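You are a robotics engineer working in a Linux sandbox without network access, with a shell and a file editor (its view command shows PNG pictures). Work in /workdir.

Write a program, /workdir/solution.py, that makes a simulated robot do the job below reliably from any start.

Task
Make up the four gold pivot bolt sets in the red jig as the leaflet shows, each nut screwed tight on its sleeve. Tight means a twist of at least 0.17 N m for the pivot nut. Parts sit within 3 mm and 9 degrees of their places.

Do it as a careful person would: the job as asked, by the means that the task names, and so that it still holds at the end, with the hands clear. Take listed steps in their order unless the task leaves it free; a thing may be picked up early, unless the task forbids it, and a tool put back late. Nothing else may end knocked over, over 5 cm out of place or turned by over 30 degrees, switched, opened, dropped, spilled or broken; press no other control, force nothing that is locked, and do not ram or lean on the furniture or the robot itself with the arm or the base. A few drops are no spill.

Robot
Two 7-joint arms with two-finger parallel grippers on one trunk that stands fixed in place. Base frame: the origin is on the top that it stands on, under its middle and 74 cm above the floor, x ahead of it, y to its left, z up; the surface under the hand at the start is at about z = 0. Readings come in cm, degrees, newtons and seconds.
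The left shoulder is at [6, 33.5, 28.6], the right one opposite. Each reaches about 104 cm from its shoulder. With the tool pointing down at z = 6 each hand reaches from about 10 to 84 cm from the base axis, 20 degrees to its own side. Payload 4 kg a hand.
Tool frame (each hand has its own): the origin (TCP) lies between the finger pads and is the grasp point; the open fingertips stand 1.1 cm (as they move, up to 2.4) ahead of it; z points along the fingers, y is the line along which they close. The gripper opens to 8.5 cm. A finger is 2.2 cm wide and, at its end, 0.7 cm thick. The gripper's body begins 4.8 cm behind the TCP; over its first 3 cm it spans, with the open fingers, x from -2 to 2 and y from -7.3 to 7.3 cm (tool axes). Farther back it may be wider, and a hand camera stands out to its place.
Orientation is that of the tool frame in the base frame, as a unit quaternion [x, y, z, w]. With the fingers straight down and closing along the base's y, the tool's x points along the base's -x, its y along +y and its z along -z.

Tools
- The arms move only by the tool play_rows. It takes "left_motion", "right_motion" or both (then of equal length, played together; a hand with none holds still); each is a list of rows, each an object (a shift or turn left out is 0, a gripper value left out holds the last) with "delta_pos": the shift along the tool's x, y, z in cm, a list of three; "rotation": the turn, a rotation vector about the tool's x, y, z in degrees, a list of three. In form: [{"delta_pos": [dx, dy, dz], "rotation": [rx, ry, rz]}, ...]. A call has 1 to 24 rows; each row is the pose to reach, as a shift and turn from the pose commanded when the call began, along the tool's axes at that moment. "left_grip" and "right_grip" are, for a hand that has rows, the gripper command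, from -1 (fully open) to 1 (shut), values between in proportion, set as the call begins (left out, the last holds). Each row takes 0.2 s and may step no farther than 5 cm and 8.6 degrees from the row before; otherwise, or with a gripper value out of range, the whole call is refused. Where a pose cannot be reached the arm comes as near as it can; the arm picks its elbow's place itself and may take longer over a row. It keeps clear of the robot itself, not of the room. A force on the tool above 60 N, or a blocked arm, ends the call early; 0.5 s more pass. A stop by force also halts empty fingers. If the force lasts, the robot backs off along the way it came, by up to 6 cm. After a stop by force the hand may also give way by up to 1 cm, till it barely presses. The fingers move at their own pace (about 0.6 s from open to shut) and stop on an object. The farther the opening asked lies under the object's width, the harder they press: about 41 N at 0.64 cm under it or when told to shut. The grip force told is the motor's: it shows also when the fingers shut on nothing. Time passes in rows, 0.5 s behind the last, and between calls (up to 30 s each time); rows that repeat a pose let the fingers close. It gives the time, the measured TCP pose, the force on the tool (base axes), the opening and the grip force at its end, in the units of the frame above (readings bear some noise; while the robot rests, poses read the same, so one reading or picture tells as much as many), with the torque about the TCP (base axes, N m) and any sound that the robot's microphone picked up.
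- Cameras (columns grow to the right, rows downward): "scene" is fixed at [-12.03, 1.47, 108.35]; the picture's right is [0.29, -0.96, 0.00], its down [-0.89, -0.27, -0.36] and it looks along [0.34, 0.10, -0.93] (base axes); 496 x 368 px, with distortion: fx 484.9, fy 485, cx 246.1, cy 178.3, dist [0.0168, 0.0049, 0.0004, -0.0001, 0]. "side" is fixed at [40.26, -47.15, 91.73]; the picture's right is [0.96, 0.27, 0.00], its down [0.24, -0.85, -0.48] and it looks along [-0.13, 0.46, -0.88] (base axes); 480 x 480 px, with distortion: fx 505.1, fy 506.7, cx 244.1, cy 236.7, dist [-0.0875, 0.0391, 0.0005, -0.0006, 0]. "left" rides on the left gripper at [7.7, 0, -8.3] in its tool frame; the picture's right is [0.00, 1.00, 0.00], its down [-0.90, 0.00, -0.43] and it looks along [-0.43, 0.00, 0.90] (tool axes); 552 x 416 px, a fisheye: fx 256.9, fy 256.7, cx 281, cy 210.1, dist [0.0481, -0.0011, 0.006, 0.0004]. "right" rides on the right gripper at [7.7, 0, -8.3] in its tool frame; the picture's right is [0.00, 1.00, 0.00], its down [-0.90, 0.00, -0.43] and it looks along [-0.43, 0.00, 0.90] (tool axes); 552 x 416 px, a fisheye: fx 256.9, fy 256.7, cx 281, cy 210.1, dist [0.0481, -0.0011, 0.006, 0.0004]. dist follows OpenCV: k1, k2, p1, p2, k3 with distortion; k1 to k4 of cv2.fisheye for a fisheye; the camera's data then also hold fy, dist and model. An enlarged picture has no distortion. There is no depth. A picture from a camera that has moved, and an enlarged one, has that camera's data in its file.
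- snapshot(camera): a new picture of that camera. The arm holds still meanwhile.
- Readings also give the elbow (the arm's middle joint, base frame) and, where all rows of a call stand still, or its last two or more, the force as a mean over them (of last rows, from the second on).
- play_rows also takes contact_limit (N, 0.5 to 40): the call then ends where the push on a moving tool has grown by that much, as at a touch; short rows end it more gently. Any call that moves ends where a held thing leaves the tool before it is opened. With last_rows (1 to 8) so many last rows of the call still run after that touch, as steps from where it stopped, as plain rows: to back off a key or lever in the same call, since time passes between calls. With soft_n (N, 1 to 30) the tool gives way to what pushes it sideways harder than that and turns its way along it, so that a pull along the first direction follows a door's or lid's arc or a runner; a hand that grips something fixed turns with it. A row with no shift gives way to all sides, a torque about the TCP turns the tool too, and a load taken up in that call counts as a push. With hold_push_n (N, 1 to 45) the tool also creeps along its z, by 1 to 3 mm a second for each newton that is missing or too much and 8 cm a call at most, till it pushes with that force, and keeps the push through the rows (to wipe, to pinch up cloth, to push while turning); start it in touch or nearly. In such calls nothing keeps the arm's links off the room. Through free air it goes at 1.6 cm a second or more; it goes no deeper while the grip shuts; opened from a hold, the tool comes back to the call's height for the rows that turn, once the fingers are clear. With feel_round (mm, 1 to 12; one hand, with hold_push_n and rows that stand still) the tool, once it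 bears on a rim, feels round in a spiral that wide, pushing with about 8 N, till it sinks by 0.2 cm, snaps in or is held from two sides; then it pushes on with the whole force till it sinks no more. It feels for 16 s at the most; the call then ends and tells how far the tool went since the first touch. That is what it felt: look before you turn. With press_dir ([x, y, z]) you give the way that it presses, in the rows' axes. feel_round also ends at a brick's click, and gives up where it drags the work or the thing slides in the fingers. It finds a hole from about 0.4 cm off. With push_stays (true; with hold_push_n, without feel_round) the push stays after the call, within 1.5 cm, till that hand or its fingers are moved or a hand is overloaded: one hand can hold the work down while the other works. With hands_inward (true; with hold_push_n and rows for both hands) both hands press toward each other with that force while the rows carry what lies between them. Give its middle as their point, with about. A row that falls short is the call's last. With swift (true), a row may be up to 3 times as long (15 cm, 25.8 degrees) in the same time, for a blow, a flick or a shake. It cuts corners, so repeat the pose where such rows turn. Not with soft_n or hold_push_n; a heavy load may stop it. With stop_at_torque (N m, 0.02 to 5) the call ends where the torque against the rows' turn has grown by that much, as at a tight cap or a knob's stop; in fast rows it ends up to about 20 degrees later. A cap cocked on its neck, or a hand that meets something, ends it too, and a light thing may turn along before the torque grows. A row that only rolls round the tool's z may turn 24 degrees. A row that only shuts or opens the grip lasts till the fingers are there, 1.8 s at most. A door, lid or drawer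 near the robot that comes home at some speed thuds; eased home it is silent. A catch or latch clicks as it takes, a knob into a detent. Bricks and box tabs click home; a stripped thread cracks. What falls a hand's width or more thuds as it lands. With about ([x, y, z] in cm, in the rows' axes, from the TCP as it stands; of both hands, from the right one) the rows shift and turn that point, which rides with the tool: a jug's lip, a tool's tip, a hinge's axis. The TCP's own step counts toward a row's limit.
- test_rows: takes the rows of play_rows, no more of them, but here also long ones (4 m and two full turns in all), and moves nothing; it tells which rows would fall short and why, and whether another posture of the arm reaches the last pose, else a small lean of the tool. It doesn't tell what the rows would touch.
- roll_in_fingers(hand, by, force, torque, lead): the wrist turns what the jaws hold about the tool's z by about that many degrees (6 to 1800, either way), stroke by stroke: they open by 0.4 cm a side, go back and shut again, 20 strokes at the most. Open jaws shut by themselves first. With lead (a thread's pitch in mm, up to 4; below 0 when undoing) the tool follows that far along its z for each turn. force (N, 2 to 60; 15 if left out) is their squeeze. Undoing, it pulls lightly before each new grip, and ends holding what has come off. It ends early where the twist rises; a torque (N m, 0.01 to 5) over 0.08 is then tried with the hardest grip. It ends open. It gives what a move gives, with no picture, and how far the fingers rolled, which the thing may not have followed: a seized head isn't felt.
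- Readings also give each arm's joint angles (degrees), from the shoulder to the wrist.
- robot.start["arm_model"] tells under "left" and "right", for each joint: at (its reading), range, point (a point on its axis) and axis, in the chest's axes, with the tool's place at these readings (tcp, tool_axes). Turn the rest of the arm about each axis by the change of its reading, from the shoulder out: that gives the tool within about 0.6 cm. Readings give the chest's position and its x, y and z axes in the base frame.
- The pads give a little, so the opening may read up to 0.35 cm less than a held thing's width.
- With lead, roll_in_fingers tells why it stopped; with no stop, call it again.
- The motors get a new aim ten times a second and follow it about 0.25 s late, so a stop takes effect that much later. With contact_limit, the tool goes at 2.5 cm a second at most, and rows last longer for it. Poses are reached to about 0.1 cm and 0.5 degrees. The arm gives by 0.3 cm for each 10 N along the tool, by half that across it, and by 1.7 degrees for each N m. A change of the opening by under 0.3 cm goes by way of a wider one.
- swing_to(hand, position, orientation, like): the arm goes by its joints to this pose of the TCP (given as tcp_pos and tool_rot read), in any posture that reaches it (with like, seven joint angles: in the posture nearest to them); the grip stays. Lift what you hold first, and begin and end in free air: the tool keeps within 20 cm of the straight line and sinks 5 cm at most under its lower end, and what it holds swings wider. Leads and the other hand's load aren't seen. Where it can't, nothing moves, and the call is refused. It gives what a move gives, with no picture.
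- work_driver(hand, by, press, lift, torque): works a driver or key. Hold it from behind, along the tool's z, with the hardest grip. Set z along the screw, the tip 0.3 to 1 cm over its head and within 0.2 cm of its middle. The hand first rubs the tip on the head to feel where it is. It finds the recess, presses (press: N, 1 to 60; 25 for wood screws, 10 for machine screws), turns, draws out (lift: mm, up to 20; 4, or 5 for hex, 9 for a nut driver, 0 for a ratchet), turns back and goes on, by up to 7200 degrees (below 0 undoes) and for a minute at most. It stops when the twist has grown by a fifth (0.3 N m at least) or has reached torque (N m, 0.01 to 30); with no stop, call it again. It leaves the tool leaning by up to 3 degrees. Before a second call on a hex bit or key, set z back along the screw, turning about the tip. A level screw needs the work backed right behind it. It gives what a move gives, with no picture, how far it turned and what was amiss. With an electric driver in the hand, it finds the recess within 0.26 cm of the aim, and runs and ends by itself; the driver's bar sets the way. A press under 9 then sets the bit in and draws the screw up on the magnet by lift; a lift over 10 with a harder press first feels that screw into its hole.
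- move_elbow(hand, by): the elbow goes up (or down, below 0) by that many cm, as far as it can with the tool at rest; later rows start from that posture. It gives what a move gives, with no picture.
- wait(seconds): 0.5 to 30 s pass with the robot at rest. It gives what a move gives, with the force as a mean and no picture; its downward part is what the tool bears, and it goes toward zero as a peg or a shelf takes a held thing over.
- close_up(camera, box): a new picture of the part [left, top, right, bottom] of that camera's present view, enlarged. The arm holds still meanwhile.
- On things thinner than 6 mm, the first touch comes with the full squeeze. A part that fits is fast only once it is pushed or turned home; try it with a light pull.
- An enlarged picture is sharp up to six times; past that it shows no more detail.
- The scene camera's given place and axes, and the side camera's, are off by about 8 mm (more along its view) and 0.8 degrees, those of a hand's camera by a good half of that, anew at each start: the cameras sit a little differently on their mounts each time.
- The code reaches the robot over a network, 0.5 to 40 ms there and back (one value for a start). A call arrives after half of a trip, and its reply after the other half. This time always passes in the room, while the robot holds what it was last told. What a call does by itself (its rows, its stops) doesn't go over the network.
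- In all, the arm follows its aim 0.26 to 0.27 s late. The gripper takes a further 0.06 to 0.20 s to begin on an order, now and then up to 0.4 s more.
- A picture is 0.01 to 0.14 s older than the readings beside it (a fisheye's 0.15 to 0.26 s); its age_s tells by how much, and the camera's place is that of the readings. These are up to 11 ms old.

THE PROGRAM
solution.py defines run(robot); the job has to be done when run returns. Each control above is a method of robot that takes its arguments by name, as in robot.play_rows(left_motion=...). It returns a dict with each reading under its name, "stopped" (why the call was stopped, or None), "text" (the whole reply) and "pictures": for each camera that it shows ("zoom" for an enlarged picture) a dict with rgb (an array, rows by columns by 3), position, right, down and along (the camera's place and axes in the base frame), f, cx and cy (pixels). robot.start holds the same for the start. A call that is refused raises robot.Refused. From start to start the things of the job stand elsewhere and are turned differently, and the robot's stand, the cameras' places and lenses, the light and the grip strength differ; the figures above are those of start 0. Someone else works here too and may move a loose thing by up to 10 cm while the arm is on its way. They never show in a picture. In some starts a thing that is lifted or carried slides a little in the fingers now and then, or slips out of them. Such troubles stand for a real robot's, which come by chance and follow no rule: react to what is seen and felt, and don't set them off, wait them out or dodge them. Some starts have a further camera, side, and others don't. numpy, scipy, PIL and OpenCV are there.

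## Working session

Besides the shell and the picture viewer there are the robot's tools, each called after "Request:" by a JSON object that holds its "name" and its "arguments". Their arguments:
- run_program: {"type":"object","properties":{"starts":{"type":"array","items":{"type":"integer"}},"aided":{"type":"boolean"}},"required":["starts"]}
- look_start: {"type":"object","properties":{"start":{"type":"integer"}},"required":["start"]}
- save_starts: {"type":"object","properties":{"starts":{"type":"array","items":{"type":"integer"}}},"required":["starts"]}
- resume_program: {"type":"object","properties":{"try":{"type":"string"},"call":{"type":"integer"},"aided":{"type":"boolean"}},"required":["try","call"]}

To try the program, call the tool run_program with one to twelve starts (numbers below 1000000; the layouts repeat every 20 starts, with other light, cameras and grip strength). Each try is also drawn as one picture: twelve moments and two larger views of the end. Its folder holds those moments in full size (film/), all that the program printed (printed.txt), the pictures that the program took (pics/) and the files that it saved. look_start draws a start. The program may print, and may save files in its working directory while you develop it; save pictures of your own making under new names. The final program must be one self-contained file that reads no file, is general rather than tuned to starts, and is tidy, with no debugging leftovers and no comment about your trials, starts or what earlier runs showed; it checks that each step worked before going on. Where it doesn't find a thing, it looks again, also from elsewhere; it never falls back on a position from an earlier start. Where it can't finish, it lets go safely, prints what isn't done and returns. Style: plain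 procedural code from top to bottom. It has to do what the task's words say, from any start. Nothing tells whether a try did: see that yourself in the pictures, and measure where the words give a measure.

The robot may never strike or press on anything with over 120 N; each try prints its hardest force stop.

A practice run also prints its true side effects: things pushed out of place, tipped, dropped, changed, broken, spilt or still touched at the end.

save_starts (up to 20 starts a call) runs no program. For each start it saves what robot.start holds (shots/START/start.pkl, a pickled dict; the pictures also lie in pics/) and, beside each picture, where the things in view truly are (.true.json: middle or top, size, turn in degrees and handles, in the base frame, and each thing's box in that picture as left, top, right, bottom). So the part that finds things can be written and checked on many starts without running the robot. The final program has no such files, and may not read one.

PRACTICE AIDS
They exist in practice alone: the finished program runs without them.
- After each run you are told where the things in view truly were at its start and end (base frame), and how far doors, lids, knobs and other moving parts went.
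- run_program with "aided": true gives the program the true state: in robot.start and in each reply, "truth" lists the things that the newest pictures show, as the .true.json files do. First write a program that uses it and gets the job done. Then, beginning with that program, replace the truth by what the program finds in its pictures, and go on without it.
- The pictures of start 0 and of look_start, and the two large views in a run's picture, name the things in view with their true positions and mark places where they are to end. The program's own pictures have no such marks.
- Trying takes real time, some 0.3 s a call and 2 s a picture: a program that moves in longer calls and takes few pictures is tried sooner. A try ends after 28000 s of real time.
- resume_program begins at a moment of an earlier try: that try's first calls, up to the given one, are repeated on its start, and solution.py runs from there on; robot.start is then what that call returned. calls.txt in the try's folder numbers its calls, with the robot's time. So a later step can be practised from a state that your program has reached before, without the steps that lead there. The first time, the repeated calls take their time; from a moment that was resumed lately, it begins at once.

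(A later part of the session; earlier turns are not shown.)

```bash
cd /workdir && cat dev/src/10_head.py dev/src/20_geom.py dev/src/30_arm.py dev/src/40_cam.py
```

```text
"""Make up the four pivot bolt sets in the red jig: bolts, washers, sleeves, then nuts.

Lengths are in cm and angles in degrees. A pose is a 4 x 4 matrix in the base frame.
A stance is a pose of a tool given as x, y, z, yaw and lean.
A posture is an arm's seven joint angles, counted the same way for both arms.
A part's own frame has its origin in the middle of its foot and its z along its axis.
"""
from itertools import product
from types import SimpleNamespace

import cv2
import numpy as np
from scipy import ndimage
from scipy.optimize import least_squares
from scipy.spatial.distance import cdist
from scipy.spatial.transform import Rotation

# The robot.
HANDS = ("left", "right")
SHOULDER = {"left": np.array([6, 33.0, 28.6]), "right": np.array([6, -33.0, 28.6])}
UPPER_ARM, FOREARM, WRIST_TO_TCP = 42.1, 31.4, 31.0
JOINT_SIGNS = {"left": np.array([-1, 1, 1, 1, 1, 1, 1]), "right": np.array([1, 1, -1, 1, -1, 1, -1])}
FULL_OPENING = 8.5
FINGERTIP, PINCH_DEPTH, FINGER_HALF_WIDTH = 2.35, 1.7, 1.1  # The first two lie ahead of the TCP.
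SPARE_OPENING = 1.5  # The fingers come to a part and leave it this much wider than it.
CAMERA_IN_TOOL = np.array([[0, -0.9025, -0.4307, 7.7], [1, 0, 0, 0], [0, -0.4307, 0.9025, -8.3], [0, 0, 0, 1]])
FINGER_ROW = 236  # The fingers show below this row of a hand camera's picture.

# The jig, in its own frame: y runs along the pockets, x away from the labels.
POCKET_PITCH = 6.6
PLATE_TOP, COLLAR_TOP = 0.8, 1.73
PLATE_X, PLATE_HALF_LENGTH = (-4.22, 2.97), 13.2
COLLAR_FLATS, POCKET_FLATS = 3.68, 2.54

# The parts. The fingers take a part at its pinch height, where it has its width; radius is that of its widest place.
KINDS = {
    "long bolt": SimpleNamespace(colour="gold", height=9.0, pinch=5.7, width=1.6, radius=1.39),
    "short bolt": SimpleNamespace(colour="gold", height=6.5, pinch=3.4, width=1.6, radius=1.39),
    "washer": SimpleNamespace(colour="gold", height=0.3, pinch=0.25, width=3.0, radius=1.5),
    "black sleeve": SimpleNamespace(colour="dark", height=6.4, pinch=4.0, width=2.6, radius=1.3),
    "white sleeve": SimpleNamespace(colour="white", height=3.9, pinch=1.9, width=2.6, radius=1.3),
    "nut": SimpleNamespace(colour="gold", height=1.3, pinch=0.85, width=2.4, radius=1.39),
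}
PART_COLOURS = ("gold", "dark", "white")
HEX_FLATS, HEAD_HEIGHT = 2.4, 1.0
RACK_TOP, PEG_SHOULDER = 1.5, 2.6  # The washers wait on the pegs of a rack.
THREAD_PITCH = 0.2
FREE_THREAD = 1.15  # A nut set on a bolt's tip runs down at least this far before it meets the sleeve.
STROKE = 180  # The wrist turns a nut by this much before it takes a new grip.
TIGHTENING_TORQUE = 0.25  # N m

# The leaflet's steps, each with the part for every pocket.
STEPS = (
    ("long bolt", "short bolt", "short bolt", "long bolt"),
    ("washer",) * 4,
    ("black sleeve", "white sleeve", "white sleeve", "black sleeve"),
    ("nut",) * 4,
)
LEAFLET_WIDTH, LEAFLET_HEIGHT, LEAFLET_LEAN, LEAFLET_DEPTH = 42.5, 31.0, 30.0, 19.5

GOOD_FIT, SURE_FIT = 0.62, 0.82  # A part counts as seen where its outline fits this well.
CLEAR_HEIGHT = 12.4  # What is carried above this passes over every part, even if it slides in the fingers.
MOST_LEAN = 62
FAILURE_COST = 200
ATTEMPTS = 9
PARK = {"left": (43, 32, 40, 180, 0), "right": (38, -52, 40, 150, 0)}


class Setback(Exception):
    """A step did not come out as it should."""


# ---------------------------------------------------------------- geometry

def shift(x, y, z=0.0):
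    pose = np.eye(4)
    pose[:3, 3] = x, y, z
    return pose


def spin(x, y, z):
    """The pose for a rotation vector."""
    pose = np.eye(4)
    pose[:3, :3] = cv2.Rodrigues(np.radians([x, y, z]))[0]
    return pose


def nudge(six):
    """The pose for three shifts and a rotation vector."""
    return shift(*six[:3]) @ spin(*six[3:])


def about(point, motion):
    """The same motion with its centre at a point."""
    return shift(*point) @ motion @ shift(*-point)


def difference(start, end):
    """The nudge that leads from one pose to another, in the first one's axes."""
    step = np.linalg.inv(start) @ end
    return np.r_[step[:3, 3], Rotation.from_matrix(step[:3, :3]).as_rotvec(degrees=True)]


def apply(pose, points):
    return np.asarray(points, float) @ pose[:3, :3].T + pose[:3, 3]


def wrap(angle, period=360.0):
    return (angle + period / 2) % period - period / 2


def bearing(vector):
    return np.degrees(np.arctan2(vector[1], vector[0]))


def tool_pose(stance):
    """The tool pointing down, its camera behind it as seen along yaw; lean tips the fingers along yaw."""
    return shift(*stance[:3]) @ spin(0, 0, stance[3]) @ spin(0, 180 - stance[4], 0)


def at_height(stance, z):
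    return np.r_[stance[:2], z, stance[3:]]


def yaw_and_lean(pose):
    return wrap(bearing(pose[:3, 1]) - 90), np.degrees(np.arctan2(-pose[2, 0], -pose[2, 2]))


def ring(radius, z, corners=36):
    angles = np.arange(corners) * 2 * np.pi / corners
    return np.c_[radius * np.cos(angles), radius * np.sin(angles), np.full(corners, z)]


def hexagon(flats, z):
    """A hexagon with two corners on the x axis."""
    return ring(flats / np.sqrt(3), z, 6)


# ---------------------------------------------------------------- moving the arms

def posture(hand, stance):
    """The posture, with the elbow up, that puts a tool in a stance."""
    tool = tool_pose(stance)
    wrist = apply(tool, [0, 0, -WRIST_TO_TCP]) - SHOULDER[hand]
    span = np.linalg.norm(wrist)
    elbow = np.arccos(np.clip((span ** 2 - UPPER_ARM ** 2 - FOREARM ** 2) / (2 * UPPER_ARM * FOREARM), -1, 1))
    shoulder = np.arccos(wrist[2] / span) - np.arctan2(FOREARM * np.sin(elbow), UPPER_ARM + FOREARM * np.cos(elbow))
    rest = (spin(0, 0, bearing(wrist)) @ spin(0, np.degrees(shoulder + elbow), 0)).T @ tool
    return np.array([bearing(wrist), np.degrees(shoulder), 0, np.degrees(elbow),
                     bearing(rest[:, 2]), np.degrees(np.arccos(min(rest[2, 2], 1))), -bearing(rest[2])])


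def tool_in(hand, angles):
    """The tool's pose in a posture."""
    pose = shift(*SHOULDER[hand])
    for twist, bend, length in zip(angles[0::2], angles[1::2], (UPPER_ARM, FOREARM, WRIST_TO_TCP)):
        pose = pose @ spin(0, 0, twist) @ spin(0, bend, 0) @ shift(0, 0, length)
    return pose @ spin(0, 0, angles[6] + 180)


def joint_margin(angles):
    """By how much a posture stays within the ranges in which the arm moves easily."""
    return min(angles[1] - 4, angles[3] - 15, 144 - angles[3], 75 - abs(angles[4]), 115 - angles[5],
               160 - abs(angles[6]))


def present_posture(job, hand):
    return JOINT_SIGNS[hand] * job.readings[hand + "_joint angles"]


def present_stance(job, hand):
    return np.r_[job.aim[hand][:3, 3], yaw_and_lean(job.aim[hand])]


def measured(job, hand):
    pose = shift(*job.readings[hand + "_tcp_pos"])
    pose[:3, :3] = Rotation.from_quat(job.readings[hand + "_tool_rot"]).as_matrix()
    return pose


def opening(job, hand):
    return job.readings[hand + "_gripper_width"]


def rows_for(job, hand, poses):
    """The argument of play_rows that leads a hand through some poses."""
    steps = np.array([difference(job.aim[hand], pose) for pose in poses])
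    steps[:, 5] = np.unwrap(steps[:, 5], period=360)
    return {hand + "_motion": [{"delta_pos": step[:3], "rotation": step[3:]} for step in steps.round(4).tolist()]}


def follow(job, hand, poses, **options):
    """Go through closely spaced poses, keeping track of the commanded pose. Returns why the arm was stopped."""
    for first in range(0, len(poses), 24):
        batch = poses[first:first + 24]
        reply = job.robot.play_rows(**rows_for(job, hand, batch), **options)
        job.readings.update(reply)
        error = difference(batch[-1], measured(job, hand))
        astray = reply["stopped"] or np.abs(error[:3]).max() > 0.4 or np.abs(error[3:]).max() > 2
        job.aim[hand] = batch[-1] @ nudge(error if astray else 0.4 * error)
        if reply["stopped"]:
            return reply["stopped"]
    return None


def line(start, end, step):
    """Closely spaced poses along the straight way between two stances."""
    way = np.subtract(end, start)
    way[3] = wrap(way[3])
    count = int(max(np.linalg.norm(way[:3]) / step, np.linalg.norm(way[3:]) / 7.5)) + 1
    return [tool_pose(start + way * k / count) for k in range(1, count + 1)]


def move(job, hand, stance, step=2.0, settle=0, **options):
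    """Go straight to a stance and rest there for some rows. Returns why the arm was stopped."""
    return follow(job, hand, line(present_stance(job, hand), stance, step) + [tool_pose(stance)] * settle, **options)


def swing(job, hand, angles):
    """Go to a posture by the joints."""
    pose = tool_in(hand, angles)
    reply = job.robot.swing_to(hand=hand, position=pose[:3, 3].tolist(), like=(JOINT_SIGNS[hand] * angles).tolist(),
                               orientation=Rotation.from_matrix(pose[:3, :3]).as_quat().tolist())
    job.readings.update(reply)
    job.aim[hand] = pose
    if reply["stopped"] or np.linalg.norm(measured(job, hand)[:3, 3] - pose[:3, 3]) > 1:
        job.aim[hand] = measured(job, hand)
        raise Setback(f"the {hand} hand was stopped on its way")


def set_grip(job, hand, width):
    follow(job, hand, [job.aim[hand]], **{hand + "_grip": float(np.clip(1 - 2 * width / FULL_OPENING, -1, 1))})


# ---------------------------------------------------------------- pictures

def as_view(job, hand, picture):
    """A picture with its camera's pose as told and as corrected for the mount."""
    told = shift(*picture["position"])
    told[:3, :3] = np.array([picture["right"], picture["down"], picture["along"]]).T
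    return SimpleNamespace(hand=hand, rgb=np.asarray(picture["rgb"], np.float32), told=told,
                           size=np.shape(picture["rgb"])[1::-1], pose=told @ nudge(job.mount[hand]),
                           focal=np.array([picture["f"], picture.get("fy", picture["f"])]),
                           centre=np.array([picture["cx"], picture["cy"]]),
                           fisheye=picture["dist"] if picture.get("model") == "fisheye" else None)


def fisheye_radius(view, angle):
    return angle * np.polyval([*view.fisheye[::-1], 1], angle ** 2)


def project(view, points, pose=None):
    """The pixels of points in the base frame."""
    pose = view.pose if pose is None else pose
    local = (np.asarray(points, float) - pose[:3, 3]) @ pose[:3, :3]
    across, depth = local[..., :2], local[..., 2:]
    if view.fisheye is None:
        return across / np.maximum(depth, 0.1) * view.focal + view.centre
    radius = np.linalg.norm(across, axis=-1, keepdims=True) + 1e-9
    return across / radius * fisheye_radius(view, np.arctan2(radius, depth)) * view.focal + view.centre


def on_level(view, pixels, z):
    """Where the rays through these pixels meet the height z."""
    across = (np.asarray(pixels, float) - view.centre) / view.focal
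    if view.fisheye is not None:
        radius = np.linalg.norm(across, axis=-1, keepdims=True) + 1e-9
        angles = np.linspace(0, 1.5, 300)
        across = across / radius * np.tan(np.interp(radius, fisheye_radius(view, angles), angles))
    rays = across @ view.pose[:3, :2].T + view.pose[:3, 2]
    return view.pose[:3, 3] + rays * (z - view.pose[2, 3]) / np.minimum(rays[..., 2:], -0.01)


def in_sight(view, points):
    """Whether all these points lie well within a picture and clear of the fingers."""
    pixels = project(view, points)
    if view.fisheye is None:
        return bool(np.all((pixels > 4) & (pixels < np.array(view.size) - 5)))
    return bool(np.all((pixels[..., 1] > 1) & (pixels[..., 1] < FINGER_ROW - 1)
                       & (np.linalg.norm(pixels - view.centre, axis=-1) < 1.09 * view.focal[0])))


def scale(view, pose):
    """About how many pixels a centimetre takes up at a pose."""
    return view.focal[0] / np.linalg.norm(pose[:3, 3] - view.pose[:3, 3])


def snapshot(job, hand):
    return as_view(job, hand, job.robot.snapshot(camera=hand)["pictures"][hand])


def close_up(job, hand, points, margin):
    """An enlarged view of some points and of what lies within margin of them."""
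    lens = job.lens[hand]
    camera = measured(job, hand) @ CAMERA_IN_TOOL @ nudge(job.mount[hand])
    pixels = np.vstack([project(lens, point + ring(margin, 0, 4) @ camera[:3, :3].T, camera) for point in points])
    half = float(np.clip(np.ptp(pixels, axis=0).max() / 2, 46, 150))
    middle = (pixels.min(axis=0) + pixels.max(axis=0)) / 2
    u, v = np.clip(middle, half, np.array(lens.size) - half).tolist()
    reply = job.robot.close_up(camera=hand, box=[u - half, v - half, u + half, v + half])
    return as_view(job, hand, reply["pictures"]["zoom"])
```

```bash
cd /workdir && cat dev/src/45_see.py dev/src/50_room.py
```

```text
def colours(view):
    """Masks of the colours in a wide picture, judged against the bare table in it."""
    rgb = cv2.GaussianBlur(view.rgb, (0, 0), 0.7)
    rows, columns = np.indices(rgb.shape[:2])
    pixels = np.dstack([columns, rows])
    ground = on_level(view, pixels, 0)
    seen = (rows < FINGER_ROW) & (np.linalg.norm(pixels - view.centre, axis=-1) < 1.1 * view.focal[0])
    table = np.median(rgb[seen & (np.abs(ground[..., 0] - 27) < 20) & (np.abs(ground[..., 1]) < 55)], axis=0)
    red, green, blue = np.log((rgb / table + 0.08) / 1.08).transpose(2, 0, 1)
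    yellowness, brightness = (red + green) / 2 - blue, (red + green + blue) / 3
    gloss = np.where(np.abs(yellowness) < 0.09, yellowness, 0)
    yellowness -= cv2.medianBlur((gloss * 1000 + 100.5).astype(np.uint8), 61) / 1000 - 0.1
    masks = {"red": (red - green > 0.3) & (red - green > 2 * (green - blue))}
    masks["gold"] = (yellowness > 0.22) & (green - blue > 0.15) & ~masks["red"]
    masks["dark"] = (brightness < -0.65) & (yellowness < -0.04)
    masks["white"] = (brightness >= -0.65) & (yellowness < -0.06)
    masks["table"] = np.abs(yellowness - 0.04) < 0.1
    return {"seen": seen, **{name: mask & seen for name, mask in masks.items()}}


def sample(image, pixels):
    pixels = pixels.astype(np.float32)
    return cv2.remap(image.astype(np.float32, copy=False), pixels[..., 0], pixels[..., 1], cv2.INTER_LINEAR)


def votes(views, colour, points):
    """In how many wide views each point of a grid shows a colour."""
    return sum(sample(view.masks[colour], project(view, points)) for view in views)


def grid(xs, ys, z):
    x, y = np.meshgrid(xs, ys, indexing="ij")
    return np.dstack([x, y, np.full(x.shape, z)])


def largest_patch(mask):
    labels, count = ndimage.label(mask)
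    return labels == 1 + np.argmax(np.bincount(labels.ravel(), minlength=2)[1:])


# ---------------------------------------------------------------- outlines

def inside(pixels, polygon):
    """How far each pixel lies inside the hull of a polygon."""
    hull = cv2.convexHull(polygon.astype(np.float32))
    return np.array([cv2.pointPolygonTest(hull, (float(u), float(v)), True) for u, v in pixels])


def contour(view, pose, corners, spacing):
    """Points of a convex body that lie on its outline in a view, with their pixels and outward normals."""
    pixels = project(view, apply(pose, corners))
    order = cv2.convexHull(pixels.astype(np.float32), returnPoints=False)[:, 0]
    after = np.roll(order, -1)
    sides = pixels[after] - pixels[order]
    lengths = np.linalg.norm(sides, axis=1) + 1e-9
    ends = np.cumsum(lengths)
    places = np.arange(spacing / 2, ends[-1], spacing)
    side = np.searchsorted(ends, places)
    share = (1 - (ends[side] - places) / lengths[side])[:, None]
    points = corners[order[side]] * (1 - share) + corners[after[side]] * share
    return points, project(view, apply(pose, points)), (sides / lengths[:, None])[side][:, ::-1] * [1, -1]


def outline(view, pose, shape, spacing=5.0):
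    """The visible edge points of a shape, in its own frame, and the normals that point off it in the picture."""
    found = []
    for solid in shape.solids:
        points, pixels, normals = contour(view, pose, solid, spacing)
        shown = np.ones(len(points), bool)
        for other in shape.solids:
            if other is not solid:
                shown &= inside(pixels, project(view, apply(pose, other))) < 0
        found.append((points[shown], normals[shown]))
    for mouth, foot in shape.bores:
        for rim, other in ((mouth, foot), (foot, mouth)):
            points, pixels, normals = contour(view, pose, rim, spacing)
            shown = inside(pixels, project(view, apply(pose, other))) > 0
            found.append((points[shown], -normals[shown]))
    eye = apply(np.linalg.inv(pose), view.pose[:3, 3])
    for rim, sense in shape.rims:
        if (eye[2] > rim[0, 2]) == (rim[0, 2] > 1):
            points, pixels, normals = contour(view, pose, rim, spacing)
            found.append((points, sense * normals))
    points, normals = (np.vstack(column) for column in zip(*found))
    pixels = project(view, apply(pose, points))
    shown = np.all((pixels > 6) & (pixels < np.array(view.size) - 7), axis=1)
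    return points[shown], normals[shown]


def slopes(image, blur=1.2):
    """An image's derivatives along its columns and rows."""
    image = cv2.GaussianBlur(image.astype(np.float32), (0, 0), blur)
    return [cv2.Sobel(image, -1, *order, scale=0.114 * np.sqrt(blur)) for order in ((1, 0), (0, 1))]


def edge_strength(gradient, pixels, normals):
    """The change along each normal less that across it, at a row of pixels for each. In one channel, the rise."""
    du, dv = (sample(image, pixels) for image in gradient)
    if du.ndim == 2:
        return np.maximum(du * normals[:, :1] + dv * normals[:, 1:], 0)
    u, v = np.float32(normals.T[:, :, None, None])
    return np.maximum(np.linalg.norm(du * u + dv * v, axis=2) - np.linalg.norm(dv * u - du * v, axis=2), 0)


def best_offset(gradient, pixels, normals, reach, step=2.0):
    """How well an outline can lie on edges when slid over the picture by up to reach pixels, and that slide."""
    steps = np.arange(-(reach // step), reach // step + 1) * step
    offsets = grid(steps, steps, 0)[..., :2].reshape(-1, 2)
    scores = np.tanh(edge_strength(gradient, pixels[:, None] + offsets, normals) / 3).mean(axis=0)
    return scores.max(), offsets[scores.argmax()]


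def nearest_edges(gradient, pixels, normals, reach):
    """The strongest edge within reach along each normal, and whether there is one."""
    offsets = np.arange(-reach, reach + 0.1, 0.2)
    profile = edge_strength(gradient, pixels[:, None] + normals[:, None] * offsets[:, None], normals)
    best = profile.argmax(axis=1)
    found = (profile.max(axis=1) > 1) & (best > 0) & (best < len(offsets) - 1)
    return pixels + normals * offsets[best, None], found


# ---------------------------------------------------------------- the jig and the cameras' mounts

def pocket(index):
    """A pocket's floor in the jig's frame."""
    return shift(0, (index - 1.5) * POCKET_PITCH, PLATE_TOP)


def jig_shape():
    depth = COLLAR_TOP - PLATE_TOP
    collar = np.vstack([hexagon(COLLAR_FLATS, 0), hexagon(COLLAR_FLATS, depth)])
    bore = hexagon(POCKET_FLATS, depth - 0.15), hexagon(POCKET_FLATS, 0)
    return SimpleNamespace(solids=[apply(pocket(k), collar) for k in range(4)],
                           bores=[apply(pocket(k), bore) for k in range(4)], rims=[])


def find_jig(views):
    """The jig's rough pose, from the red patch on the table that the wide views agree on."""
    points = grid(np.arange(5, 65, 0.2), np.arange(-55, 55, 0.2), PLATE_TOP)
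    red = votes(views, "red", points)
    patch = largest_patch(ndimage.binary_closing((red > 0.9) & (red > 0.55 * votes(views, "seen", points)),
                                                 iterations=3))
    plate = ndimage.binary_opening(ndimage.binary_fill_holes(patch), np.ones((17, 17)))
    if plate.sum() < 100:
        return None
    middle, size, angle = cv2.minAreaRect(points[plate][:, :2].astype(np.float32))
    if abs(max(size) - 2 * PLATE_HALF_LENGTH) > 3:
        return None
    return shift(*middle) @ spin(0, 0, wrap(angle + 90 * (size[0] > size[1]), 180)) @ shift(-np.mean(PLATE_X), 0)


def redness_slopes(view):
    return slopes((view.rgb[..., 0] - 1.13 * view.rgb[..., 1]) * 60 / view.rgb.mean())


def fit_jig(job, hand, views):
    """Fit the jig's pose and a camera's mount to the collars' edges. Returns whether the fit is good."""
    shape = jig_shape()
    views = [view for view in views if sum(in_sight(view, (job.jig @ pocket(k))[:3, 3]) for k in range(4)) >= 2]
    gradients = [redness_slopes(view) for view in views]

    def jig_at(values):
        return job.jig @ shift(*values[:2]) @ spin(0, 0, values[2])

    def misfit(values, edges):
        jig, mount = jig_at(values), nudge(values[3:])
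        errors = [((project(view, apply(jig, points), view.told @ mount) - pixels) * normals).sum(axis=1)
                  for view, points, pixels, normals in edges]
        return np.concatenate(errors + [values[3:]])

    values = np.r_[0, 0, 0, job.mount[hand]]
    for slide, reach in ((2.6, 4), (0.8, 3), (0, 3), (0, 2.5)):
        jig, edges, total = jig_at(values), [], 100
        for view, gradient in zip(views, gradients):
            view.pose = view.told @ nudge(values[3:])
            points, normals = outline(view, jig, shape, 0.25 * scale(view, jig))
            pixels = project(view, apply(jig, points))
            pixels += best_offset(gradient, pixels[::2], normals[::2], slide * scale(view, jig))[1]
            pixels, found = nearest_edges(gradient, pixels, normals, reach)
            edges.append((view, points[found], pixels[found], normals[found]))
            total += len(points)
        values = least_squares(misfit, values, args=(edges,), loss="soft_l1", f_scale=0.7).x
    log("fit_jig", hand, values.round(3), (np.abs(misfit(values, edges)) < 1.5).sum() / total)  # DEV
    if (np.abs(misfit(values, edges)) < 1.5).sum() < 0.5 * total:
        return False
    job.jig, job.mount[hand] = jig_at(values), values[3:]
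    return True


# ---------------------------------------------------------------- what is in the way

def block(pose, half_sizes, rounding=0.0):
    """An obstacle: a box about a pose, widened all round its z by rounding. It can so be a cylinder too."""
    return SimpleNamespace(pose=pose, half_sizes=np.array(half_sizes, float), rounding=rounding)


def distance(obstacle, points):
    beyond = np.abs((points - obstacle.pose[:3, 3]) @ obstacle.pose[:3, :3]) - obstacle.half_sizes
    across = (np.linalg.norm(np.maximum(beyond[..., :2], 0), axis=-1) + np.minimum(beyond[..., :2].max(axis=-1), 0)
              - obstacle.rounding)
    along = beyond[..., 2]
    return np.hypot(np.maximum(across, 0), np.maximum(along, 0)) + np.minimum(np.maximum(across, along), 0)


def robot_blocks():
    """The arms' columns and shoulders, and the foot, bracket and pole of the head."""
    columns = [block(shift(*SHOULDER[hand][:2], 12), (0, 0, 12), 5.0) for hand in HANDS]
    shoulders = [block(shift(*SHOULDER[hand]), (0, 0, 6), 6.3) for hand in HANDS]
    pole = block(shift(0, 0, 10) @ spin(0, -16, 0) @ shift(0, 0, 30), (0, 0, 30), 2.2)
    return columns + shoulders + [block(np.eye(4), (0, 0, 9), 5.2), block(shift(-2, 0, 10.3), (10.3, 3, 1.5)), pole]


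def leaflet_blocks(jig, points, paper):
    """The leaning leaflet and its stand, from a mask of the paper on a grid in the jig's frame."""
    columns = np.flatnonzero(paper.any(axis=0))
    if len(columns) < 50:
        return []
    front = points[paper.argmax(axis=0)[columns], columns]
    front = front[front[:, 0] < np.median(front[:, 0]) + 2.5]
    dx, dy, x, y = cv2.fitLine(front[:, :2].astype(np.float32), cv2.DIST_L1, 0, 0.01, 0.001).ravel()
    middle = (front[0, 1] + front[-1, 1]) / 2
    foot = jig @ shift(x + (middle - y) * dx / dy, middle) @ spin(0, 0, wrap(bearing((dx, dy)) - 90, 180))
    sheet = foot @ spin(0, LEAFLET_LEAN, 0) @ shift(1, 0, LEAFLET_HEIGHT / 2)
    return [block(sheet, (1.2, LEAFLET_WIDTH / 2, LEAFLET_HEIGHT / 2)),
            block(foot @ shift(LEAFLET_DEPTH / 2, 0), (LEAFLET_DEPTH / 2, LEAFLET_WIDTH / 2, 0.6)),
            block(foot @ shift(LEAFLET_DEPTH - 5, 0), (5, LEAFLET_WIDTH / 2 - 2, 16))]


def find_room(job, views):
    """Map the walls, the leaflet, the racks and the yellow tape from where the views show no bare table."""
    cell = 0.25
    points = grid(np.arange(-45, 55, cell), np.arange(-85, 75, cell), 0)
    places = apply(job.jig, points)
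    seen = votes(views, "seen", places)
    share = {colour: votes(views, colour, places) / np.maximum(seen, 1) for colour in views[0].masks}
    bare = ndimage.binary_opening(share["table"] > 0.6, np.ones((9, 9)))
    back, left = points[bare.sum(axis=1) > 10 / cell, 0, 0].max(), points[0, bare.sum(axis=0) > 10 / cell, 1].max()
    job.walls = [block(job.jig @ shift(back + 50.3, 0), (50, 300, 300)),
                 block(job.jig @ shift(0, left + 50.3), (300, 50, 300))]
    covered = (seen > 0.9) & (points[..., 0] < back - 1) & (points[..., 1] < left - 1) & (places[..., 0] > 13)

    paper = ndimage.binary_closing(covered & (share["white"] > 0.5) & (share["table"] < 0.3), iterations=4)
    paper = largest_patch(ndimage.binary_opening(ndimage.binary_fill_holes(paper), np.ones((33, 33))))
    job.leaflet = leaflet_blocks(job.jig, points, paper)

    tape = places[largest_patch(share["gold"] > 0.7)][:, :2].astype(np.float32)
    long_enough = len(tape) > 0 and np.ptp(tape, axis=0).max() > 15
    job.tape = cv2.fitLine(tape, cv2.DIST_HUBER, 0, 0.01, 0.001).reshape(2, 2) if long_enough else None

    things = covered & (share["table"] < 0.5) & ~ndimage.binary_dilation(paper, iterations=4)
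    things &= off_tape(job, places) > 1.7
    things = ndimage.binary_fill_holes(ndimage.binary_closing(things, iterations=2))
    depth = ndimage.distance_transform_edt(things) * cell
    for known in job.leaflet + jig_blocks(job):
        depth[distance(known, places) < 1] = 0
    labels, count = ndimage.label(depth > 2)
    depth[(labels == 0) | (np.bincount(labels.ravel())[labels] < 8 / cell ** 2)] = 0
    log("racks", [(places[labels == k].mean(axis=0).round(), share["gold"][labels == k].mean().round(2)) for k in np.unique(labels[depth > 0])])  # DEV
    job.racks = []
    while depth.max() > 0:
        middle, radius = places.reshape(-1, 3)[depth.argmax()], depth.max()
        reach = np.linalg.norm(places - middle, axis=-1) / radius
        height = 28 if radius > 4 and share["white"][reach < 0.9].mean() > 0.6 else 5.5
        if share["gold"][labels == labels.ravel()[depth.argmax()]].mean() > 0.1:
            height = RACK_TOP
        job.racks.append(block(shift(*middle), (0, 0, height), radius))
        depth[reach < 0.8] = 0
    log("room", back, left, [b.pose[:2, 3].round(1) for b in job.leaflet[1:2]])  # DEV


def off_tape(job, places):
    """How far places on the table lie from the middle of the tape."""
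    if job.tape is None:
        return np.full(places.shape[:-1], np.inf)
    (dx, dy), origin = job.tape
    return np.abs((places[..., :2] - origin) @ [dy, -dx])


def jig_blocks(job):
    if job.jig is None:
        return []
    plate = block(job.jig @ shift(np.mean(PLATE_X), 0), (np.ptp(PLATE_X) / 2, PLATE_HALF_LENGTH, PLATE_TOP))
    ears = block(job.jig, (1.2, PLATE_HALF_LENGTH + 2.1, PLATE_TOP + 0.3))
    collars = [block(job.jig @ pocket(k), (0, 0, COLLAR_TOP - PLATE_TOP), 2.1) for k in range(4)]
    return [plate, ears] + collars
```

```bash
cd /workdir && cat dev/src/55_parts.py dev/src/57_fit.py
```

```text
# ---------------------------------------------------------------- the parts' shapes

def part_shape(kind):
    """A part as convex solids, see-through bores and rims on its ends, each with 1 or, round a hole, with -1."""
    height, radius = KINDS[kind].height, KINDS[kind].width / 2
    if "bolt" in kind:
        head = np.vstack([hexagon(HEX_FLATS, 0.1), hexagon(HEX_FLATS, HEAD_HEIGHT), ring(1.15, 0)])
        shank = np.vstack([ring(radius, HEAD_HEIGHT), ring(radius, height - 0.16), ring(radius - 0.16, height)])
        return SimpleNamespace(solids=[head, shank], bores=[], rims=[(ring(radius - 0.16, height), 1)])
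    if kind == "nut":
        body = np.vstack([hexagon(HEX_FLATS, 0.14), hexagon(HEX_FLATS, height - 0.14), ring(1.15, 0),
                          ring(1.15, height)])
        return SimpleNamespace(solids=[body], bores=[(ring(0.7, height - 0.2), ring(0.7, 0.2))], rims=[])
    if kind == "washer":
        body = np.vstack([ring(radius, 0.04), ring(radius, height - 0.04)])
        return SimpleNamespace(solids=[body], bores=[(ring(0.85, height - 0.04), ring(0.85, 0.04))], rims=[])
    body = np.vstack([ring(radius - 0.1, 0), ring(radius, 0.1), ring(radius, height - 0.1), ring(radius - 0.1, height)])
    return SimpleNamespace(solids=[body], bores=[], rims=[(ring(0.835, z), -1) for z in (0.09, height - 0.09)])


def new_part(kind, pose, score=1.0):
    return SimpleNamespace(kind=kind, shape=part_shape(kind), pose=pose, score=score)


def ends_of(part):
    return apply(part.pose, [[0, 0, 0], [0, 0, KINDS[part.kind].height]])


def middle_of(part):
    return apply(part.pose, [0, 0, KINDS[part.kind].height / 2])


def corners_of(part):
    return apply(part.pose, np.vstack(part.shape.solids))


def is_upright(part):
    return part.pose[2, 2] > 0.99


def rests_as_laid_out(part):
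    return is_upright(part) and abs(part.pose[2, 3] - PEG_SHOULDER * (part.kind == "washer")) < 0.2


def has_flats(kind):
    return kind == "nut" or "bolt" in kind


def widest(kind):
    """How wide a part may be between the fingers."""
    return 2 * KINDS[kind].radius if kind == "nut" else KINDS[kind].width


def part_blocks(part):
    kind = KINDS[part.kind]
    body = block(part.pose @ shift(0, 0, kind.height / 2), (0, 0, kind.height / 2), kind.width / 2)
    foot = min(kind.height, 1.2) / 2
    return [body, block(part.pose @ shift(0, 0, foot), (0, 0, foot), kind.radius)]


def overlap(part, other):
    """Whether two parts take up the same piece of the table."""
    return cdist(np.linspace(*ends_of(part), 12)[:, :2], np.linspace(*ends_of(other), 12)[:, :2]).min() < 1.2


def is_in_a_set(job, part):
    return any(overlap(part, stack[0]) for stack in job.stacks if stack)


def without(parts, left_out):
    return [part for part in parts if not any(part is other for other in left_out)]


def resting_poses(kind):
    """The ways a part can rest about the origin, in groups: its floor, the height of its outline, and poses."""
    height = KINDS[kind].height
    floors = (0, PLATE_TOP, RACK_TOP)
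    if kind == "washer":
        return [(floor, floor + height, [shift(0, 0, floor)]) for floor in (*floors, PEG_SHOULDER)]
    droop = np.degrees(0.4 / (height - HEAD_HEIGHT)) if "bolt" in kind else 0
    fallen = shift(-height / 2, 0, 1.25) @ spin(0, 90 + droop, 0) @ spin(0, 0, 30)
    turns = range(0, 360, 8) if "bolt" in kind else range(0, 180, 12)
    return ([(floor, floor + height, [shift(0, 0, floor)]) for floor in floors]
            + [(floor, floor + 1.3, [nudge([0, 0, floor, 0, 0, turn]) @ fallen for turn in turns]) for floor in floors])


# ---------------------------------------------------------------- finding the parts in wide views

def edge_directions(rgb):
    """The cosine and sine of twice the angle of each pixel's gradient, fading where there is no sharp edge."""
    shades = cv2.transform(np.log(cv2.GaussianBlur(rgb, (0, 0), 0.6) + 20), 3 * np.eye(3) - 2 / 3)
    du, dv = cv2.Sobel(shades, -1, 1, 0), cv2.Sobel(shades, -1, 0, 1)
    uu, vv, uv = (cv2.transform(product, np.ones((1, 3))) for product in (du * du, dv * dv, du * dv))
    return np.dstack([uu - vv, 2 * uv]) / (uu + vv + 0.7)[..., None]


def steepness(view, points):
    """A view's weight for some points: 1 from straight above, less from the side."""
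    rays = view.pose[:3, 3] - points
    return (rays[..., 2] / np.linalg.norm(rays, axis=-1)) ** 2


def blank_plan(job):
    """A made-up view of the whole table from far above, with the places under every fifth pixel."""
    size = (510, 870)
    plan = SimpleNamespace(pose=shift(32, job.jig[1, 3], 1e4) @ spin(180, 0, 0), focal=np.full(2, 1e4 / 0.15),
                           centre=np.array(size) / 2, fisheye=None, size=size)
    plan.places = on_level(plan, np.dstack(np.meshgrid(*(np.arange(2, count, 5) for count in size))), 0)
    return plan


def focus(plan, views, level):
    """Blend the colours and edges of wide views into the plan, so that what lies at one height is sharp."""
    points, total, weights = plan.places + [0, 0, level], 0, 0
    for view in views:
        pixels = cv2.resize(np.float32(project(view, points)), plan.size)
        weight = sample(view.masks["seen"], pixels) * cv2.resize(np.float32(steepness(view, points)), plan.size)
        layers = [sample(view.masks[colour], pixels) for colour in PART_COLOURS]
        total += weight[..., None] * np.dstack(layers + [edge_directions(sample(view.rgb, pixels))])
        weights += weight
    total /= np.maximum(weights, 1.2)[..., None]
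    plan.masks, plan.directions = dict(zip(PART_COLOURS, cv2.split(total))), total[..., 3:].copy()


def match(view, part, slides):
    """How well a part's outline runs along edges and holds its colour, for each of some slides over a picture."""
    points, normals = outline(view, part.pose, part.shape, 2)
    if len(points) == 0:
        return np.zeros(len(slides))
    pixels = project(view, apply(part.pose, points)).astype(np.float32)[:, None] + np.float32(slides)
    across = np.float32(normals[:, None] * scale(view, part.pose))
    doubled = np.c_[normals[:, 0] ** 2 - normals[:, 1] ** 2, 2 * normals.prod(axis=1)].astype(np.float32)
    mask = view.masks[KINDS[part.kind].colour]
    return (0.55 * np.einsum("psk,pk->ps", sample(view.directions, pixels), doubled)
            + 0.45 * sample(mask, pixels - 0.22 * across) - 0.35 * sample(mask, pixels + 0.5 * across)).mean(axis=0)


def agreement(job, views, part):
    """How well the wide views bear out a part, from 0 to 1. The tape is easily taken for a gold one."""
    views = [view for view in views if in_sight(view, ends_of(part))]
    weights = [steepness(view, middle_of(part)) for view in views]
    score = np.dot(weights, [match(view, part, [(0, 0)])[0] for view in views]) / max(sum(weights), 1)
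    return score - 0.2 * (KINDS[part.kind].colour == "gold" and off_tape(job, ends_of(part)).mean() < 1.2)


def resting_places(job, plan):
    """Masks of the plan for where a part could rest on the table, and where on the jig or the washers' rack."""
    barriers = job.walls + job.leaflet + robot_blocks() + [rack for rack in job.racks if rack.half_sizes[2] > 4]
    free, aside = (cv2.resize(np.min([distance(obstacle, plan.places) for obstacle in group], axis=0), plan.size)
                   for group in (barriers, job.racks + jig_blocks(job)))
    return (free > 0) & (aside > -1), (free > 0) & (aside < 2)


def likely_places(plan, allowed, parts):
    """The best placings in the plan of any of some parts that rest about the origin."""
    colour = cv2.blur(plan.masks[KINDS[parts[0].kind].colour], (17, 17))
    interest = np.minimum(colour, 0.5) * cv2.blur(cv2.magnitude(*cv2.split(plan.directions)), (17, 17)) * allowed
    stride = min(len(parts), 2)
    cells = stride * np.argwhere(interest[::stride, ::stride] > 0.03)
    cells = cells[np.argsort(-interest[tuple(cells.T)])[:30000]]
    if len(cells) == 0:
        return []
    scores = np.array([match(plan, part, cells[:, ::-1] - project(plan, np.zeros(3))) for part in parts])
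    best, choice, sheet = scores.max(axis=0), scores.argmax(axis=0), np.zeros(interest.shape)
    sheet[tuple(cells.T)] = best
    peaks = np.flatnonzero((best == ndimage.maximum_filter(sheet, 15)[tuple(cells.T)]) & (best > 0.2))
    return [new_part(parts[0].kind, shift(*on_level(plan, cells[k, ::-1], 0)) @ parts[choice[k]].pose, best[k])
            for k in peaks[np.argsort(-best[peaks])[:25]]]


def times_missed(job, part):
    """How often a close look has not found such a part at its place."""
    return sum(miss.kind == part.kind and np.linalg.norm(middle_of(miss) - middle_of(part)) < 1 for miss in job.misses)


def candidates(job, views, kinds):
    """Parts of some kinds that may account for what the wide views show, the likeliest first."""
    rests = {}
    for kind in kinds:
        for floor, level, poses in resting_poses(kind):
            parts = [new_part(kind, pose) for pose in poses]
            if is_upright(parts[0]):
                del parts[0].shape.solids[:-1]  # A standing bolt's head is out of focus.
            rests.setdefault(round(level / 0.43) * 0.43, []).append((floor, parts))
    plan, found = blank_plan(job), []
    on_table, raised = resting_places(job, plan)
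    for level, groups in rests.items():
        focus(plan, views, level)
        for floor, parts in groups:
            found += likely_places(plan, raised if floor else on_table, parts)
    for view in views:
        view.directions = edge_directions(view.rgb)
    for part in found:
        doubts = times_missed(job, part) + (not rests_as_laid_out(part))
        part.score = (part.score + 2 * agreement(job, views, part)) / 3 - 0.1 * doubts
    known = [new_part(part.kind, part.pose, 1.4 * agreement(job, views, part)) for part in job.loose]
    found = [part for part in found + known if part.kind in kinds and part.score > 0.15 and not is_in_a_set(job, part)]
    return sorted(found, key=lambda part: -part.score)


# ---------------------------------------------------------------- a close look at one part

def fit_part(views, guesses, leeway, axes=np.eye(4), covers=()):
    """Fit the likeliest of some guesses at a part to the edges in close views. Returns it with a score up to 1.

    Leeway is how far off it may be: three shifts and three turns along the axes given, and a turn about its own axis.
    Covers are the corners of convex bodies that stand in front of it.
    """
    def pose_at(part, values):
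        frame = shift(*(middle_of(part) - axes[:3, 3])) @ axes
        return frame @ nudge(values[:6]) @ np.linalg.inv(frame) @ part.pose @ spin(0, 0, values[6])

    def outlines(part, values):
        pose = pose_at(part, values)
        for view in views:
            points, normals = outline(view, pose, part.shape, max(0.1 * view.scale, 2 * view.step))
            pixels = project(view, apply(pose, points))
            shown = np.all([inside(pixels, project(view, cover)) < -2 for cover in covers] + [pixels[:, 0] > 0], axis=0)
            if shown.sum() >= 10:
                yield view, points[shown], pixels[shown], normals[shown]

    def misfit(shares, part, edges):
        pose = pose_at(part, shares * leeway)
        return np.concatenate([3 * shares] + [((project(view, apply(pose, points)) - pixels) * normals).sum(axis=1)
                                              / (0.02 * view.scale) for view, points, pixels, normals in edges])

    def slid_onto_edges(part, values, slide):
        score, edges = 0, []
        for view, points, pixels, normals in outlines(part, values):
            fit, offset = best_offset(view.gradient, pixels, normals, slide * view.scale, view.step)
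            score += fit / len(views)
            edges.append((view, points, pixels + offset, normals))
        return score, part, values, edges

    leeway, values = np.array(leeway) + 1e-6, np.zeros(7)
    for slide, turn in ((leeway[:3].max() + 0.1, 20), (0.15, 5)):
        for view in views:
            view.scale = scale(view, shift(*middle_of(guesses[0])))
            view.step = max(slide * view.scale / 12, 2)
            view.gradient = slopes(view.rgb * 110 / view.rgb.mean(), 0.6 * view.step)
        twists = np.arange(-(leeway[6] // turn), leeway[6] // turn + 1) * turn
        tried = [slid_onto_edges(part, np.r_[values[:6], twist], slide) for part in guesses for twist in twists]
        score, part, values, edges = max(tried, key=lambda entry: entry[0])
        values, guesses = least_squares(misfit, values / leeway, args=(part, edges)).x * leeway, [part]
    for reach in (0.1, 0.07, 0.05):
        edges, total = [], 1
        for view, points, pixels, normals in outlines(part, values):
            pixels, found = nearest_edges(view.gradient, pixels, normals, max(reach * view.scale, 2.5))
            edges.append((view, points[found], pixels[found], normals[found]))
            total += len(points)
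        values = least_squares(misfit, values / leeway, args=(part, edges), loss="soft_l1").x * leeway
    share = (np.abs(misfit(values / leeway, part, edges)[7:]) < 2).sum() / total
    score = slid_onto_edges(part, values, 0)[0]
    _drawn(list(outlines(part, values)), f"{part.kind} {share:.2f} {score:.2f}")  # DEV
    log("  fit", part.kind, values.round(2), f"share {share:.2f} score {score:.2f}")  # DEV
    _versus_truth(part.kind, pose_at(part, values))  # DEV
    return new_part(part.kind, pose_at(part, values), (share + score) / 2)


def finger_corners(tool, width):
    """The corners of each finger's last link in the base frame."""
    corners = [[x, width / 2 + y, z] for x in (-FINGER_HALF_WIDTH, FINGER_HALF_WIDTH) for y in (0, 1.4)
               for z in (FINGERTIP, -3)]
    return [apply(tool, np.array(corners) * [1, side, 1]) for side in (-1, 1)]
```

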